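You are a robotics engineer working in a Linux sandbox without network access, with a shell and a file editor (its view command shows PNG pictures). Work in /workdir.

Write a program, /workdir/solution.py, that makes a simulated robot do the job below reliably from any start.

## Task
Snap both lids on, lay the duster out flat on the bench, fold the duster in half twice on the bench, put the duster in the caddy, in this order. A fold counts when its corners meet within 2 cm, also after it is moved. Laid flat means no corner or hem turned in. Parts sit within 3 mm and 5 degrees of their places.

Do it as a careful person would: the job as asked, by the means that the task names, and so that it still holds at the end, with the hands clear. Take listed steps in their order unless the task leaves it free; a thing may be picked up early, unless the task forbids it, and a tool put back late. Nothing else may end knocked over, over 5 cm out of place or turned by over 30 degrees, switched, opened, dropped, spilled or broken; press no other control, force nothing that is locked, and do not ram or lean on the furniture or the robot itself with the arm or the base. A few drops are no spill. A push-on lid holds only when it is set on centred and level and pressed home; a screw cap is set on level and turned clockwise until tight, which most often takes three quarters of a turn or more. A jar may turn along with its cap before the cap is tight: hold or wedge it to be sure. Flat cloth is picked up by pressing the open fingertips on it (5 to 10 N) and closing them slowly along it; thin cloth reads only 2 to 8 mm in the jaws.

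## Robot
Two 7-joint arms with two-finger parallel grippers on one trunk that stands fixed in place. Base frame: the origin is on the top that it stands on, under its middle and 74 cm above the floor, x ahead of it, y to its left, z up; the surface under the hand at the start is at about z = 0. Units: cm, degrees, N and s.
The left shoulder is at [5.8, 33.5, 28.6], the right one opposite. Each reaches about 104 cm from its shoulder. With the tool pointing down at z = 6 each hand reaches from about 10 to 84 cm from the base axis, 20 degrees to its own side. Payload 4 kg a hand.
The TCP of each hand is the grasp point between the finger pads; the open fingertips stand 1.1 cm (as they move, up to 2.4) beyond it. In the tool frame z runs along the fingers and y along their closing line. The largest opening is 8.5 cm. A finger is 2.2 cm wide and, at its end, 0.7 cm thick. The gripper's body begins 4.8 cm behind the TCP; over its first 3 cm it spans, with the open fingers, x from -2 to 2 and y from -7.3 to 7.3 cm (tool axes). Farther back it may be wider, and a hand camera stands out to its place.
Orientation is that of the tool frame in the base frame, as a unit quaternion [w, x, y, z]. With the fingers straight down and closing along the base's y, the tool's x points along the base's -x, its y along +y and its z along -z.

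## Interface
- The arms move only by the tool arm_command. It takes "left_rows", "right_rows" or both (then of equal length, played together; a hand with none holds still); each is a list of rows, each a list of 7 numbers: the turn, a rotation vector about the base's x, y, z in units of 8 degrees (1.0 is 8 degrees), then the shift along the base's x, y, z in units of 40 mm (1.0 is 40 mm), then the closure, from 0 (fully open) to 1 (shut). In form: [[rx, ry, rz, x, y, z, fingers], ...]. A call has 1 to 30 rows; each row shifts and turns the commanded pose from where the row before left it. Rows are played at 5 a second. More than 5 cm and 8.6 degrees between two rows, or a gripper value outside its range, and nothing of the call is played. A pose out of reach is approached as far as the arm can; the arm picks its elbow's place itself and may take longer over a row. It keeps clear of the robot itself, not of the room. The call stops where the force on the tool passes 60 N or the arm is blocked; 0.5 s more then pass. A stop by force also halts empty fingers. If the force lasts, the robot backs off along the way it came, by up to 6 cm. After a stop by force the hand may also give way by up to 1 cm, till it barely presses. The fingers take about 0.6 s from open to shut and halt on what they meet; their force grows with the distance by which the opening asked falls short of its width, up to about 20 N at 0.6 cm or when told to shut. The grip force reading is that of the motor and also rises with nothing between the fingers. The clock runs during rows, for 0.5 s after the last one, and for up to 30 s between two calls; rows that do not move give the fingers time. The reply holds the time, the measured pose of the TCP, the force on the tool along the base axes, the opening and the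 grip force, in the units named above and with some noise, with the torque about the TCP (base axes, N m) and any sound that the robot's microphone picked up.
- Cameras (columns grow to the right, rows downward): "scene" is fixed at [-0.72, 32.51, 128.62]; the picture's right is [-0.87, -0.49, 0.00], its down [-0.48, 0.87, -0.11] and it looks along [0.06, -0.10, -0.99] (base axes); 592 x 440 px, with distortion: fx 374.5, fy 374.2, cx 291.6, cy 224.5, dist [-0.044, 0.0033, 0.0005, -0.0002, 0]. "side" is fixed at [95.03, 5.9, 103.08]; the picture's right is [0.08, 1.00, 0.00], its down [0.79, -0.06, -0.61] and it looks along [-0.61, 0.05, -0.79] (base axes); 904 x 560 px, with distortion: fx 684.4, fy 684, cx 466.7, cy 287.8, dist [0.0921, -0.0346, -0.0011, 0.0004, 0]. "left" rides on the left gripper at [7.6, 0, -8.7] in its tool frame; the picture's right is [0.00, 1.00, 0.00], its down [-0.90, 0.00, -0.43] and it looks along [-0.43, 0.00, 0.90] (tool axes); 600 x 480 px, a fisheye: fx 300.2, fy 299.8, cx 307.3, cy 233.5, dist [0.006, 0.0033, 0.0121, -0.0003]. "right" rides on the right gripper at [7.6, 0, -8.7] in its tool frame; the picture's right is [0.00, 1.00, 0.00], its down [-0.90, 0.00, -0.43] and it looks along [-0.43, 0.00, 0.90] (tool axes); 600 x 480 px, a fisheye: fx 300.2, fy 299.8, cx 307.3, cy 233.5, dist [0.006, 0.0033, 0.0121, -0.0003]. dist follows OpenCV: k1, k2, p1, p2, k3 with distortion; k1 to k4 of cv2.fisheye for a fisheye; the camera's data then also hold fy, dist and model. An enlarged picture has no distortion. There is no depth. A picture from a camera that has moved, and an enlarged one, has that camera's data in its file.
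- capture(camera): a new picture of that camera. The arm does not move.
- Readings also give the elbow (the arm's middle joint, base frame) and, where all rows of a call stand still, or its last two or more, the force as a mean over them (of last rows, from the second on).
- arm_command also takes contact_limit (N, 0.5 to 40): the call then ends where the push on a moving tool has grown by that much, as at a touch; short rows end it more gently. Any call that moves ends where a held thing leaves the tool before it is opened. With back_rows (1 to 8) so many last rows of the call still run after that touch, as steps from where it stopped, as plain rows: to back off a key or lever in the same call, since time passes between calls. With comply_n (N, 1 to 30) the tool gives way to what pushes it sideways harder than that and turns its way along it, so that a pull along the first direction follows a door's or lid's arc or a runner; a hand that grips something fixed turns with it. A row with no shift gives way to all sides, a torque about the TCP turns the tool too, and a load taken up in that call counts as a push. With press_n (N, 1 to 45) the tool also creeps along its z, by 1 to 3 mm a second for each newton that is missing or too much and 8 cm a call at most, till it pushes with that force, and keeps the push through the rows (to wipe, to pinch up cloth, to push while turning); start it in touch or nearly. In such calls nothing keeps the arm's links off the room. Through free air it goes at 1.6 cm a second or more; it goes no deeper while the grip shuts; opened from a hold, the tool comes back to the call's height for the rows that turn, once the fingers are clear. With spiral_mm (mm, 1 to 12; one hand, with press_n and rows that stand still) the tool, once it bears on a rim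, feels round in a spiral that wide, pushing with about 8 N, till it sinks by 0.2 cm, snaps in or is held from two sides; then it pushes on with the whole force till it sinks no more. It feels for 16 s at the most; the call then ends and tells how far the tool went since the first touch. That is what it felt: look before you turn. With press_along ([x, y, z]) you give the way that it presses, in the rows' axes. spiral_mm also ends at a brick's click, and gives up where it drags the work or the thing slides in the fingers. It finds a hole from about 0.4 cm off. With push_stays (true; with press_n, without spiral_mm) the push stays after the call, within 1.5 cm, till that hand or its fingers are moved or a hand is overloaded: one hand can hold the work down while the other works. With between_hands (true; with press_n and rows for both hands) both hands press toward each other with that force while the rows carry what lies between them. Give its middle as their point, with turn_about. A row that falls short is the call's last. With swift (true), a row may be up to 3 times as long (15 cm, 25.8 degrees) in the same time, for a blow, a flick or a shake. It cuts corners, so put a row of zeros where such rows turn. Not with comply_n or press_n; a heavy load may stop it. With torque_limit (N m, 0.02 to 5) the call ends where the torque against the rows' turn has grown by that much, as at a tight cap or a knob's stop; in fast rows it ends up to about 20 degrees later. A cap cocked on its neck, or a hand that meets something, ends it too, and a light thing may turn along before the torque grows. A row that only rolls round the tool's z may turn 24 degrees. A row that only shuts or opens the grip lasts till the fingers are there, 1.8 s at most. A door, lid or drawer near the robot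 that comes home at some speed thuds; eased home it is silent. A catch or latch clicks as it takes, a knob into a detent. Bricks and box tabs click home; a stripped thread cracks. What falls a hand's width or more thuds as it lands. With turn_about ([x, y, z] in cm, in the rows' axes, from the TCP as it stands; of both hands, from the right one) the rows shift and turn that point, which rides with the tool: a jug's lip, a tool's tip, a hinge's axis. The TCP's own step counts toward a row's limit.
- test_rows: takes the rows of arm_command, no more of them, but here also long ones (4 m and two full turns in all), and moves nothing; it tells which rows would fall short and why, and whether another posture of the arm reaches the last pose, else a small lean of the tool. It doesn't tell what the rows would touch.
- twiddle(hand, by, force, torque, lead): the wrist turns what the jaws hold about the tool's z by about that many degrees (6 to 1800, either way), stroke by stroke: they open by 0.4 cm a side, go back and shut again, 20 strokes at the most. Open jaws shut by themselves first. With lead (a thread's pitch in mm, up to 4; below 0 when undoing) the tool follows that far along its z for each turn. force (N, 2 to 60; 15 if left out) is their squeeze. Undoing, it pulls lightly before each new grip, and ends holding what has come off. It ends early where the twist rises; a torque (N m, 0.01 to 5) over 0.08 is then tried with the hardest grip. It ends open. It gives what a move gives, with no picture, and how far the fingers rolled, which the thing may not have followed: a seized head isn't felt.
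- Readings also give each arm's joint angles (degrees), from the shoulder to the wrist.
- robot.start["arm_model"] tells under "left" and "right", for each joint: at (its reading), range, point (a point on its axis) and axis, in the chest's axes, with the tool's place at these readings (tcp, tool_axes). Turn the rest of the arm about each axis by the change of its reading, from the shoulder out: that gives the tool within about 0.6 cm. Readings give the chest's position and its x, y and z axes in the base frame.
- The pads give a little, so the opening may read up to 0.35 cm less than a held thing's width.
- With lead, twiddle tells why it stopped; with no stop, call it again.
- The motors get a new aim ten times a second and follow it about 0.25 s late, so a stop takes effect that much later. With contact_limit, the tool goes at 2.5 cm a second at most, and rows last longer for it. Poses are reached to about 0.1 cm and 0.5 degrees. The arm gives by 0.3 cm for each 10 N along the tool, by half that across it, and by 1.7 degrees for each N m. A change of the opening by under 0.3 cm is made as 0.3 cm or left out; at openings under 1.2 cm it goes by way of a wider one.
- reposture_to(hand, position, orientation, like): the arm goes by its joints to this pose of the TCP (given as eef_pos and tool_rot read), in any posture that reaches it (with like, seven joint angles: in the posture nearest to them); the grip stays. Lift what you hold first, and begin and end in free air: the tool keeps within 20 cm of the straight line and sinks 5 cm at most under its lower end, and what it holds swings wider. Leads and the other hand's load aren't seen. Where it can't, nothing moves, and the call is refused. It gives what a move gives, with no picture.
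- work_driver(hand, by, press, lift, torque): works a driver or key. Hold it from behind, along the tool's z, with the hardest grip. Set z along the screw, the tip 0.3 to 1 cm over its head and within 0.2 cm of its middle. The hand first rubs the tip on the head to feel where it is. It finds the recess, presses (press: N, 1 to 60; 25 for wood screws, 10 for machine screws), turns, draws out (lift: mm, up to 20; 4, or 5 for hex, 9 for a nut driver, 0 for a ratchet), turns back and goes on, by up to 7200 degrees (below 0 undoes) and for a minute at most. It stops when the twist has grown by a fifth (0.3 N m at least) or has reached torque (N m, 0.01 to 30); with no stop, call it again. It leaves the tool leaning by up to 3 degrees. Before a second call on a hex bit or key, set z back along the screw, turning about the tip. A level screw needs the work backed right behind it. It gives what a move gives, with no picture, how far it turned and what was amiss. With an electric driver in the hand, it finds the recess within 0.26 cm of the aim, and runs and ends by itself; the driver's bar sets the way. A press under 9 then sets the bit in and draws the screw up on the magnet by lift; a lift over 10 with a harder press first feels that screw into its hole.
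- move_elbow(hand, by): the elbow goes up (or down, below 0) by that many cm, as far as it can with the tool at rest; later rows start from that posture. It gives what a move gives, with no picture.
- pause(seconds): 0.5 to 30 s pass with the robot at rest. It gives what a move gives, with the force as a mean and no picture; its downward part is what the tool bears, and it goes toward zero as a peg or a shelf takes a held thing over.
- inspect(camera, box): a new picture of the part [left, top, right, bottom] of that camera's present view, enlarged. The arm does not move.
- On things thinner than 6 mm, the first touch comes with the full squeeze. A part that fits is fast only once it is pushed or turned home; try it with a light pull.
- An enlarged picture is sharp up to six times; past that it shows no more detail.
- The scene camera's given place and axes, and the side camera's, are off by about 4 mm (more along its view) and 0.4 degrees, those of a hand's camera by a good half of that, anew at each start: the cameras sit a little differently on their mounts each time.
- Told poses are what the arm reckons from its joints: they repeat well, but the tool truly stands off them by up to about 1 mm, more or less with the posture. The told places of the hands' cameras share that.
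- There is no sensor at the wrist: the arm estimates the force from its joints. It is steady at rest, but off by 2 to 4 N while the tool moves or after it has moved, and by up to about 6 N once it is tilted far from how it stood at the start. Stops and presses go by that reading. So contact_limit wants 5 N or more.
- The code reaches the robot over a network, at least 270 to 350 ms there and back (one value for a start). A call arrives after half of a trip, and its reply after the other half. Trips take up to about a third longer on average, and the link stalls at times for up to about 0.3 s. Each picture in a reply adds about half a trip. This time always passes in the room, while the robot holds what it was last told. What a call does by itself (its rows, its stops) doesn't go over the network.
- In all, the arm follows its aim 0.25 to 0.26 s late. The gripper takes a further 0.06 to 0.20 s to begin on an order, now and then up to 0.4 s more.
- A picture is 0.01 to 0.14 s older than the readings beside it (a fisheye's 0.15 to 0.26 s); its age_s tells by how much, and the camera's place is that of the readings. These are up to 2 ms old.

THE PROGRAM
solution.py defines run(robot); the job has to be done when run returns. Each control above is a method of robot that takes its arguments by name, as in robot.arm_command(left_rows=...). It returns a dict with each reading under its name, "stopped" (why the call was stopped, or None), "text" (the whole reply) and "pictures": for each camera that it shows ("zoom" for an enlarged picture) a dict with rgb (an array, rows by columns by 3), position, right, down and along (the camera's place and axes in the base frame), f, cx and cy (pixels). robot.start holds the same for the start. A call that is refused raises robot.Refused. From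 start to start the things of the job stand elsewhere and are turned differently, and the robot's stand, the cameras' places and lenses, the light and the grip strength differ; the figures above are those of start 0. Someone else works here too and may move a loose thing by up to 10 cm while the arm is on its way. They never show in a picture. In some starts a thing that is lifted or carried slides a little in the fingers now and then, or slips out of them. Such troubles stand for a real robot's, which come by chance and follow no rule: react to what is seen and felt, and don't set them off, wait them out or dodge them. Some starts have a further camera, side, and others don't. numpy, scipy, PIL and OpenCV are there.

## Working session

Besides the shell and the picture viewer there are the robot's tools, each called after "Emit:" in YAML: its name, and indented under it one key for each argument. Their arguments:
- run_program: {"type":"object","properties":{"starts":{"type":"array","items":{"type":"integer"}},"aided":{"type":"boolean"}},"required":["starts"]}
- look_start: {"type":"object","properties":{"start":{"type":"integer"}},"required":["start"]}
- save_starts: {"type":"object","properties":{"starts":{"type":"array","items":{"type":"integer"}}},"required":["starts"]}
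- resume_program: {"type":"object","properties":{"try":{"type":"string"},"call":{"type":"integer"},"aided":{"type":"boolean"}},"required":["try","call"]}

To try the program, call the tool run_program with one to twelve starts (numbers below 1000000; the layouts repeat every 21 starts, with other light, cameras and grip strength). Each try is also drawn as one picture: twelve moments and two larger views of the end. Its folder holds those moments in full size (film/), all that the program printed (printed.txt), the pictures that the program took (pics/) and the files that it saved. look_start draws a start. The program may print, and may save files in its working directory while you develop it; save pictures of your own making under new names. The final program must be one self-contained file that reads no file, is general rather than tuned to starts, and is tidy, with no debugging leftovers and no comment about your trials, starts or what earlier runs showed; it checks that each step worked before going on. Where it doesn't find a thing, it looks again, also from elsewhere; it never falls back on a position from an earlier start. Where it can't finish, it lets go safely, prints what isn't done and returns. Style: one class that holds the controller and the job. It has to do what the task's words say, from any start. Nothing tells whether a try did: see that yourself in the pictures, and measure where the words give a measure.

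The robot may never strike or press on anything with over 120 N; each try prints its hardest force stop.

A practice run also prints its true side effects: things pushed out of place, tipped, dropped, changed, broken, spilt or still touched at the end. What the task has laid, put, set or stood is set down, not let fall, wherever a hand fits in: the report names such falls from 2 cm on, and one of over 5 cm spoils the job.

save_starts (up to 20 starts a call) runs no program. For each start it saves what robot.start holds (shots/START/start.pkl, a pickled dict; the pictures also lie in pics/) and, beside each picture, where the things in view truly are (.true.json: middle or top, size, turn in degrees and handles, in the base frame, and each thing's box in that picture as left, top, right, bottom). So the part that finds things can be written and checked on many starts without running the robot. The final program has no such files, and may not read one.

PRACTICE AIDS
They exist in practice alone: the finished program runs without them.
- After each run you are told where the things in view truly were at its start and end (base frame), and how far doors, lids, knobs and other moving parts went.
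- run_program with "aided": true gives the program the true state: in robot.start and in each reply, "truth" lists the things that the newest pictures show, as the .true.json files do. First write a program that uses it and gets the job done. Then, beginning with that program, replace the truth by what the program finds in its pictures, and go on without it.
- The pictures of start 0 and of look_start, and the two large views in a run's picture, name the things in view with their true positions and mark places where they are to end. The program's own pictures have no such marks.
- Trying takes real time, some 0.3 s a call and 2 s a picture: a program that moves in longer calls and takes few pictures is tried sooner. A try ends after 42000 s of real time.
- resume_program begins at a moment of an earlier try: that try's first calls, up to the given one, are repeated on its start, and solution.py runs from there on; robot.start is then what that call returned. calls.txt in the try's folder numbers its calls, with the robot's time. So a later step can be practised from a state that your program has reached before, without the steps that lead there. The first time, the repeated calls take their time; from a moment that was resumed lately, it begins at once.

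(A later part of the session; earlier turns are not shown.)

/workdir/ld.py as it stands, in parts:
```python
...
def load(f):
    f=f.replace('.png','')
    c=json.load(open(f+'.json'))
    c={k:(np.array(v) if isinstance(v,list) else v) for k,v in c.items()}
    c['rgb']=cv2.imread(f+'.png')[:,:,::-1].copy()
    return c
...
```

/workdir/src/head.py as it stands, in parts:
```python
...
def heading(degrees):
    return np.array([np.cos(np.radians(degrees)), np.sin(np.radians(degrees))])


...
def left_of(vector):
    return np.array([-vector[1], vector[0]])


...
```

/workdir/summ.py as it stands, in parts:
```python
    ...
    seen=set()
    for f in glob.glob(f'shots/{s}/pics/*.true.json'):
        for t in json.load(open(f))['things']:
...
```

```bash
cd /workdir; grep -rh -i -A3 "test_rows\|fall short\|would " runs/00[1-6]*/printed.txt | cut -c1-330 | head -24; grep -h "other arm" runs/007*/log.txt | sed 's/.*stopped/stopped/' | head -3; python3 - <<'E'
import pickle,numpy as np,json,glob,cv2
exec(open('src/head.py').read())
im=np.full((3*260,7*230,3),255,np.uint8)
for s in range(21):
    T=json.load(open(f'shots/{s}/pics/000_scene.true.json')); T=T if isinstance(T,list) else T['things']
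    ox,oy=(s%7)*230,(s//7)*260
    px=lambda p:(int(ox+(p[1]+55)*2),int(oy+30+(p[0]+5)*3*2/3*1.0))
    cv2.rectangle(im,px((-5,-50)),px((55.5,58)),(200,200,200),1)
    for b in (33,-33): cv2.circle(im,px((6,b)),14,(0,0,0),1); cv2.circle(im,px((6,b)),49,(200,200,255),1)
    out=[]
    for t in T:
        if t['name']=='caddy' and 'top' in t:
            ex=heading(t['yaw']+180); c=np.array(t['top'][:2])+3.6*left_of(ex)
            P=np.array([c+a*13.5*ex+b*15*left_of(ex) for a,b in ((-1,-1),(1,-1),(1,1),(-1,1))])
            cv2.polylines(im,[np.array([px(p) for p in P])],True,(0,0,200),1); out.append(P[np.argmax(P[:,1])].round(0).tolist())
        if t['name']=='pot lid': cv2.circle(im,px(t['middle']),4,(0,0,0),-1)
        if t['name']=='duster': cv2.circle(im,px(t['middle']),15,(0,180,220),2)
    cv2.putText(im,str(s),(ox+5,oy+20),0,0.6,(0,0,0),2); print(s,out,end='; ')
cv2.imwrite('v/m.png',np.vstack([im[k*260:k*260+170] for k in range(3)]))
E
```

```text
28 right hand would fall short: row 1 (row 1: joint 4 at its end (1 is at the shoulder); short by 3.5 cm and 0.0 degrees; no clear posture reaches the last pose from here; it does with the tool turned by [-14.0, 4.0, 0.0] degrees about the base axes)
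-62 right hand would fall short: row 1 (row 1: joint 4 at its end (1 is at the shoulder); short by 3.5 cm and 20.0 degrees; no clear posture reaches the last pose from here; it does with the tool turned by [-7.0, 13.0, 0.0] degrees about the base axes)
118 right hand would fall short: row 1 (row 1: joint 4 at its end (1 is at the shoulder); short by 2.9 cm and 16.0 degrees; no clear posture reaches the last pose from here; it does with the tool turned by [-13.0, -7.0, 0.0] degrees about the base axes)
-152 right hand would fall short: row 1 (row 1: joint 4 at its end (1 is at the shoulder); short by 3.1 cm and 35.0 degrees; no clear posture reaches the last pose from here; it does with the tool turned by [-14.0, 4.0, 0.0] degrees about the base axes)
[7] over t=55.5 dt=0.9 right p=[33.0, -13.86, 9.42] F=[-1.3, 0.0, -0.4] T=[0.05, -0.44, 0.03] w=0.0 g=15.8 stop=None
[8] touch t=58.5 dt=2.9 right p=[33.0, -13.9, 7.94] F=[-1.3, -0.1, 0.4] T=[0.08, -0.43, 0.06] w=0.0 g=10.1 stop=stopped in row 11 (right hand): the force on the tool changed by as much as was asked; the commanded pose now lies on the row's line, as far along as the tool got
[9] press 10 t=60.9 dt=3.2 right p=[33.04, -13.89, 7.91] F=[-2.9, -1.5, 10.2] T=[0.08, -0.39, 0.06] w=0.0 g=10.1 stop=None
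stopped iTraceback (most recent call last):
  File "<stdin>", line 16, in <module>
KeyError: 'middle'
```

View /workdir/v/m.png

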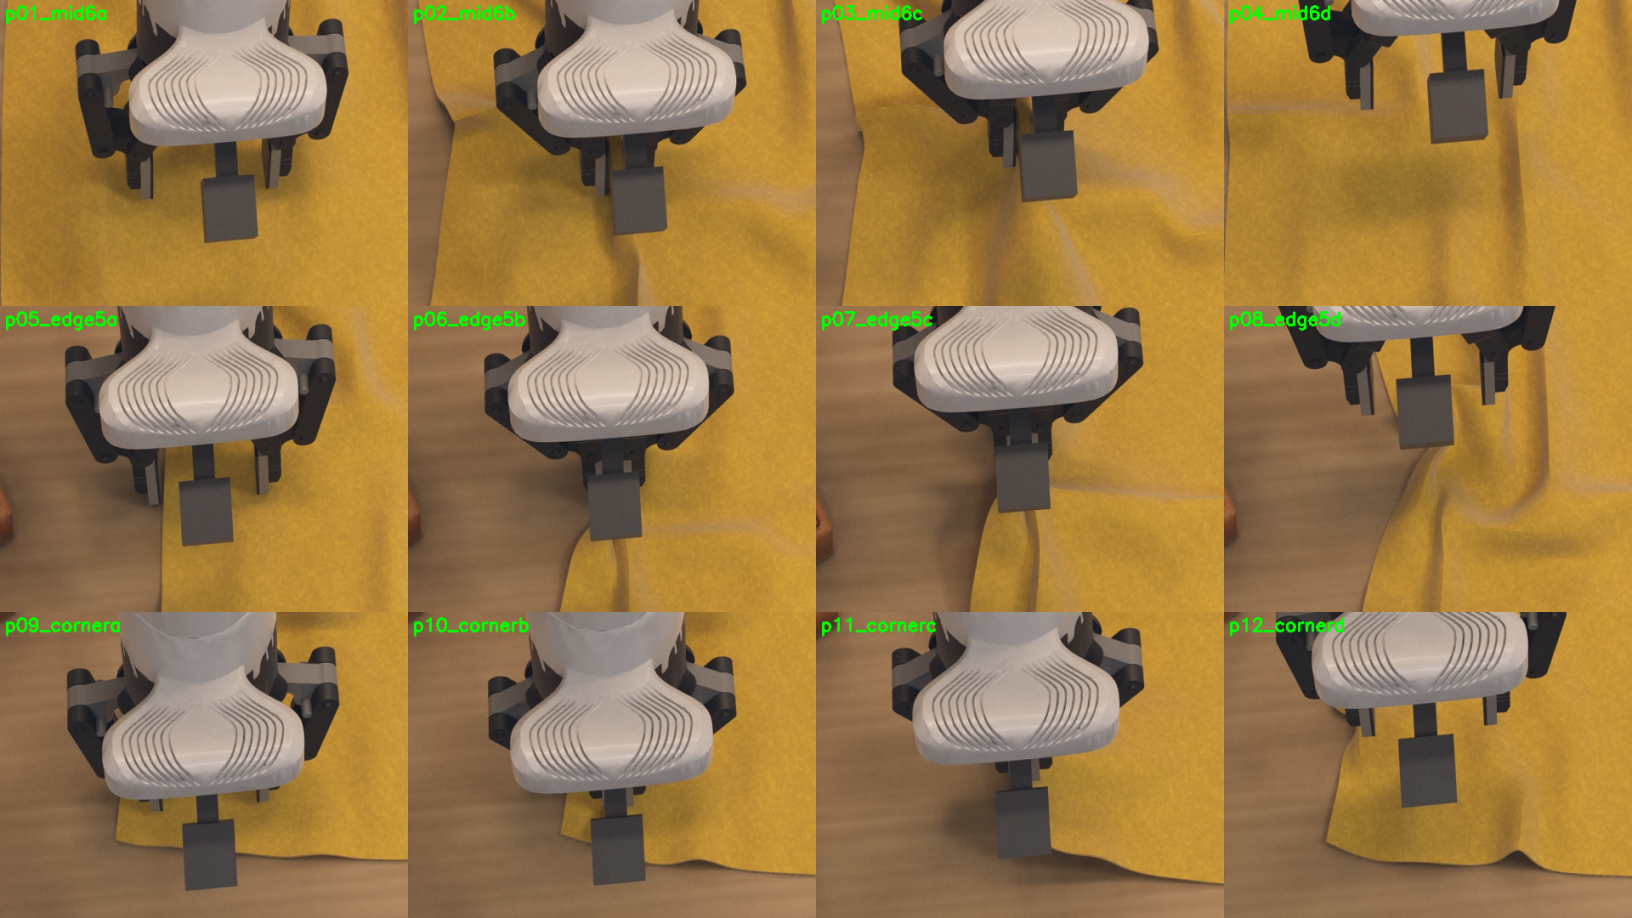

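```bash
cd /workdir && python3 - <<'E'
import pickle,numpy as np,json,glob,cv2
exec(open('src/head.py').read())
im=np.full((3*170,7*230,3),255,np.uint8)
for s in range(21):
    T=[]
    for f in glob.glob(f'shots/{s}/pics/*.true.json'):
        t=json.load(open(f)); T+=t if isinstance(t,list) else t['things']
    ox,oy=(s%7)*230,(s//7)*170
    px=lambda p:(int(ox+(p[1]+55)*2),int(oy+30+(p[0]+5)*2))
    cv2.rectangle(im,px((-5,-50)),px((55.5,58)),(200,200,200),1)
    for b in (33,-33): cv2.circle(im,px((6,b)),14,(0,0,0),1); cv2.circle(im,px((6,b)),49,(200,200,255),1)
    out=[]
    for t in T:
        if t['name']=='caddy' and 'top' in t:
            ex=heading(t['yaw']+180); c=np.array(t['top'][:2])+3.6*left_of(ex)
            P=np.array([c+a*13.5*ex+b*15*left_of(ex) for a,b in ((-1,-1),(1,-1),(1,1),(-1,1))])
            cv2.polylines(im,[np.array([px(p) for p in P])],True,(0,0,200),1); out=P[np.argmax(P[:,1])].round(0).tolist()
        if t['name']=='pot lid' and 'middle' in t: cv2.circle(im,px(t['middle']),4,(0,0,0),-1)
        if t['name']=='duster' and 'middle' in t: cv2.circle(im,px(t['middle']),15,(0,180,220),2)
    cv2.putText(im,str(s),(ox+5,oy+20),0,0.6,(0,0,0),2); print(s,out,end='; ')
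cv2.imwrite('v/m.png',im)
E
grep -rh -B1 -A1 "28 right hand would" runs/00[1-6]*/printed.txt | cut -c1-200;  grep -h "reach" runs/00[1-6]*/printed.txt | cut -c1-200 | sort | uniq | head -5
```

```text
0 [40.0, -6.0]; 1 [25.0, -12.0]; 2 [43.0, -3.0]; 3 [43.0, -16.0]; 4 [41.0, -8.0]; 5 [15.0, -3.0]; 6 [27.0, -0.0]; 7 [44.0, -6.0]; 8 [31.0, -7.0]; 9 [44.0, -4.0]; 10 [29.0, 0.0]; 11 [20.0, -7.0]; 12 [26.0, -4.0]; 13 [22.0, -12.0]; 14 [38.0, -15.0]; 15 [20.0, -19.0]; 16 [37.0, 7.0]; 17 [45.0, -4.0]; 18 [42.0, -20.0]; 19 [26.0, -3.0]; 20 [41.0, -1.0]; 28 right hand would fall short: row 1 (row 1: joint 4 at its end (1 is at the shoulder); short by 3.5 cm and 0.0 degrees; no clear posture reaches the last pose from here; it does with the tool turned
-62 right hand would fall short: row 1 (row 1: joint 4 at its end (1 is at the shoulder); short by 3.5 cm and 20.0 degrees; no clear posture reaches the last pose from here; it does with the tool turn
-152 right hand would fall short: row 1 (row 1: joint 4 at its end (1 is at the shoulder); short by 3.1 cm and 35.0 degrees; no clear posture reaches the last pose from here; it does with the tool tur
-62 right hand would fall short: row 1 (row 1: joint 4 at its end (1 is at the shoulder); short by 3.5 cm and 20.0 degrees; no clear posture reaches the last pose from here; it does with the tool turn
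118 right hand would fall short: row 1 (row 1: joint 4 at its end (1 is at the shoulder); short by 2.9 cm and 16.0 degrees; no clear posture reaches the last pose from here; it does with the tool turn
28 right hand would fall short: row 1 (row 1: joint 4 at its end (1 is at the shoulder); short by 3.5 cm and 0.0 degrees; no clear posture reaches the last pose from here; it does with the tool turned
{'stopped': None, 'text': 'every row is in reach', 'every row is in reach': '', 'truth': [{'name': 'pot lid', 'centre': [20.3, -20.7, 3.0], 'size': [4.5, 4.5, 1.5], 'yaw': 28.0, 'tilt': 0, 'foot_top_z
```

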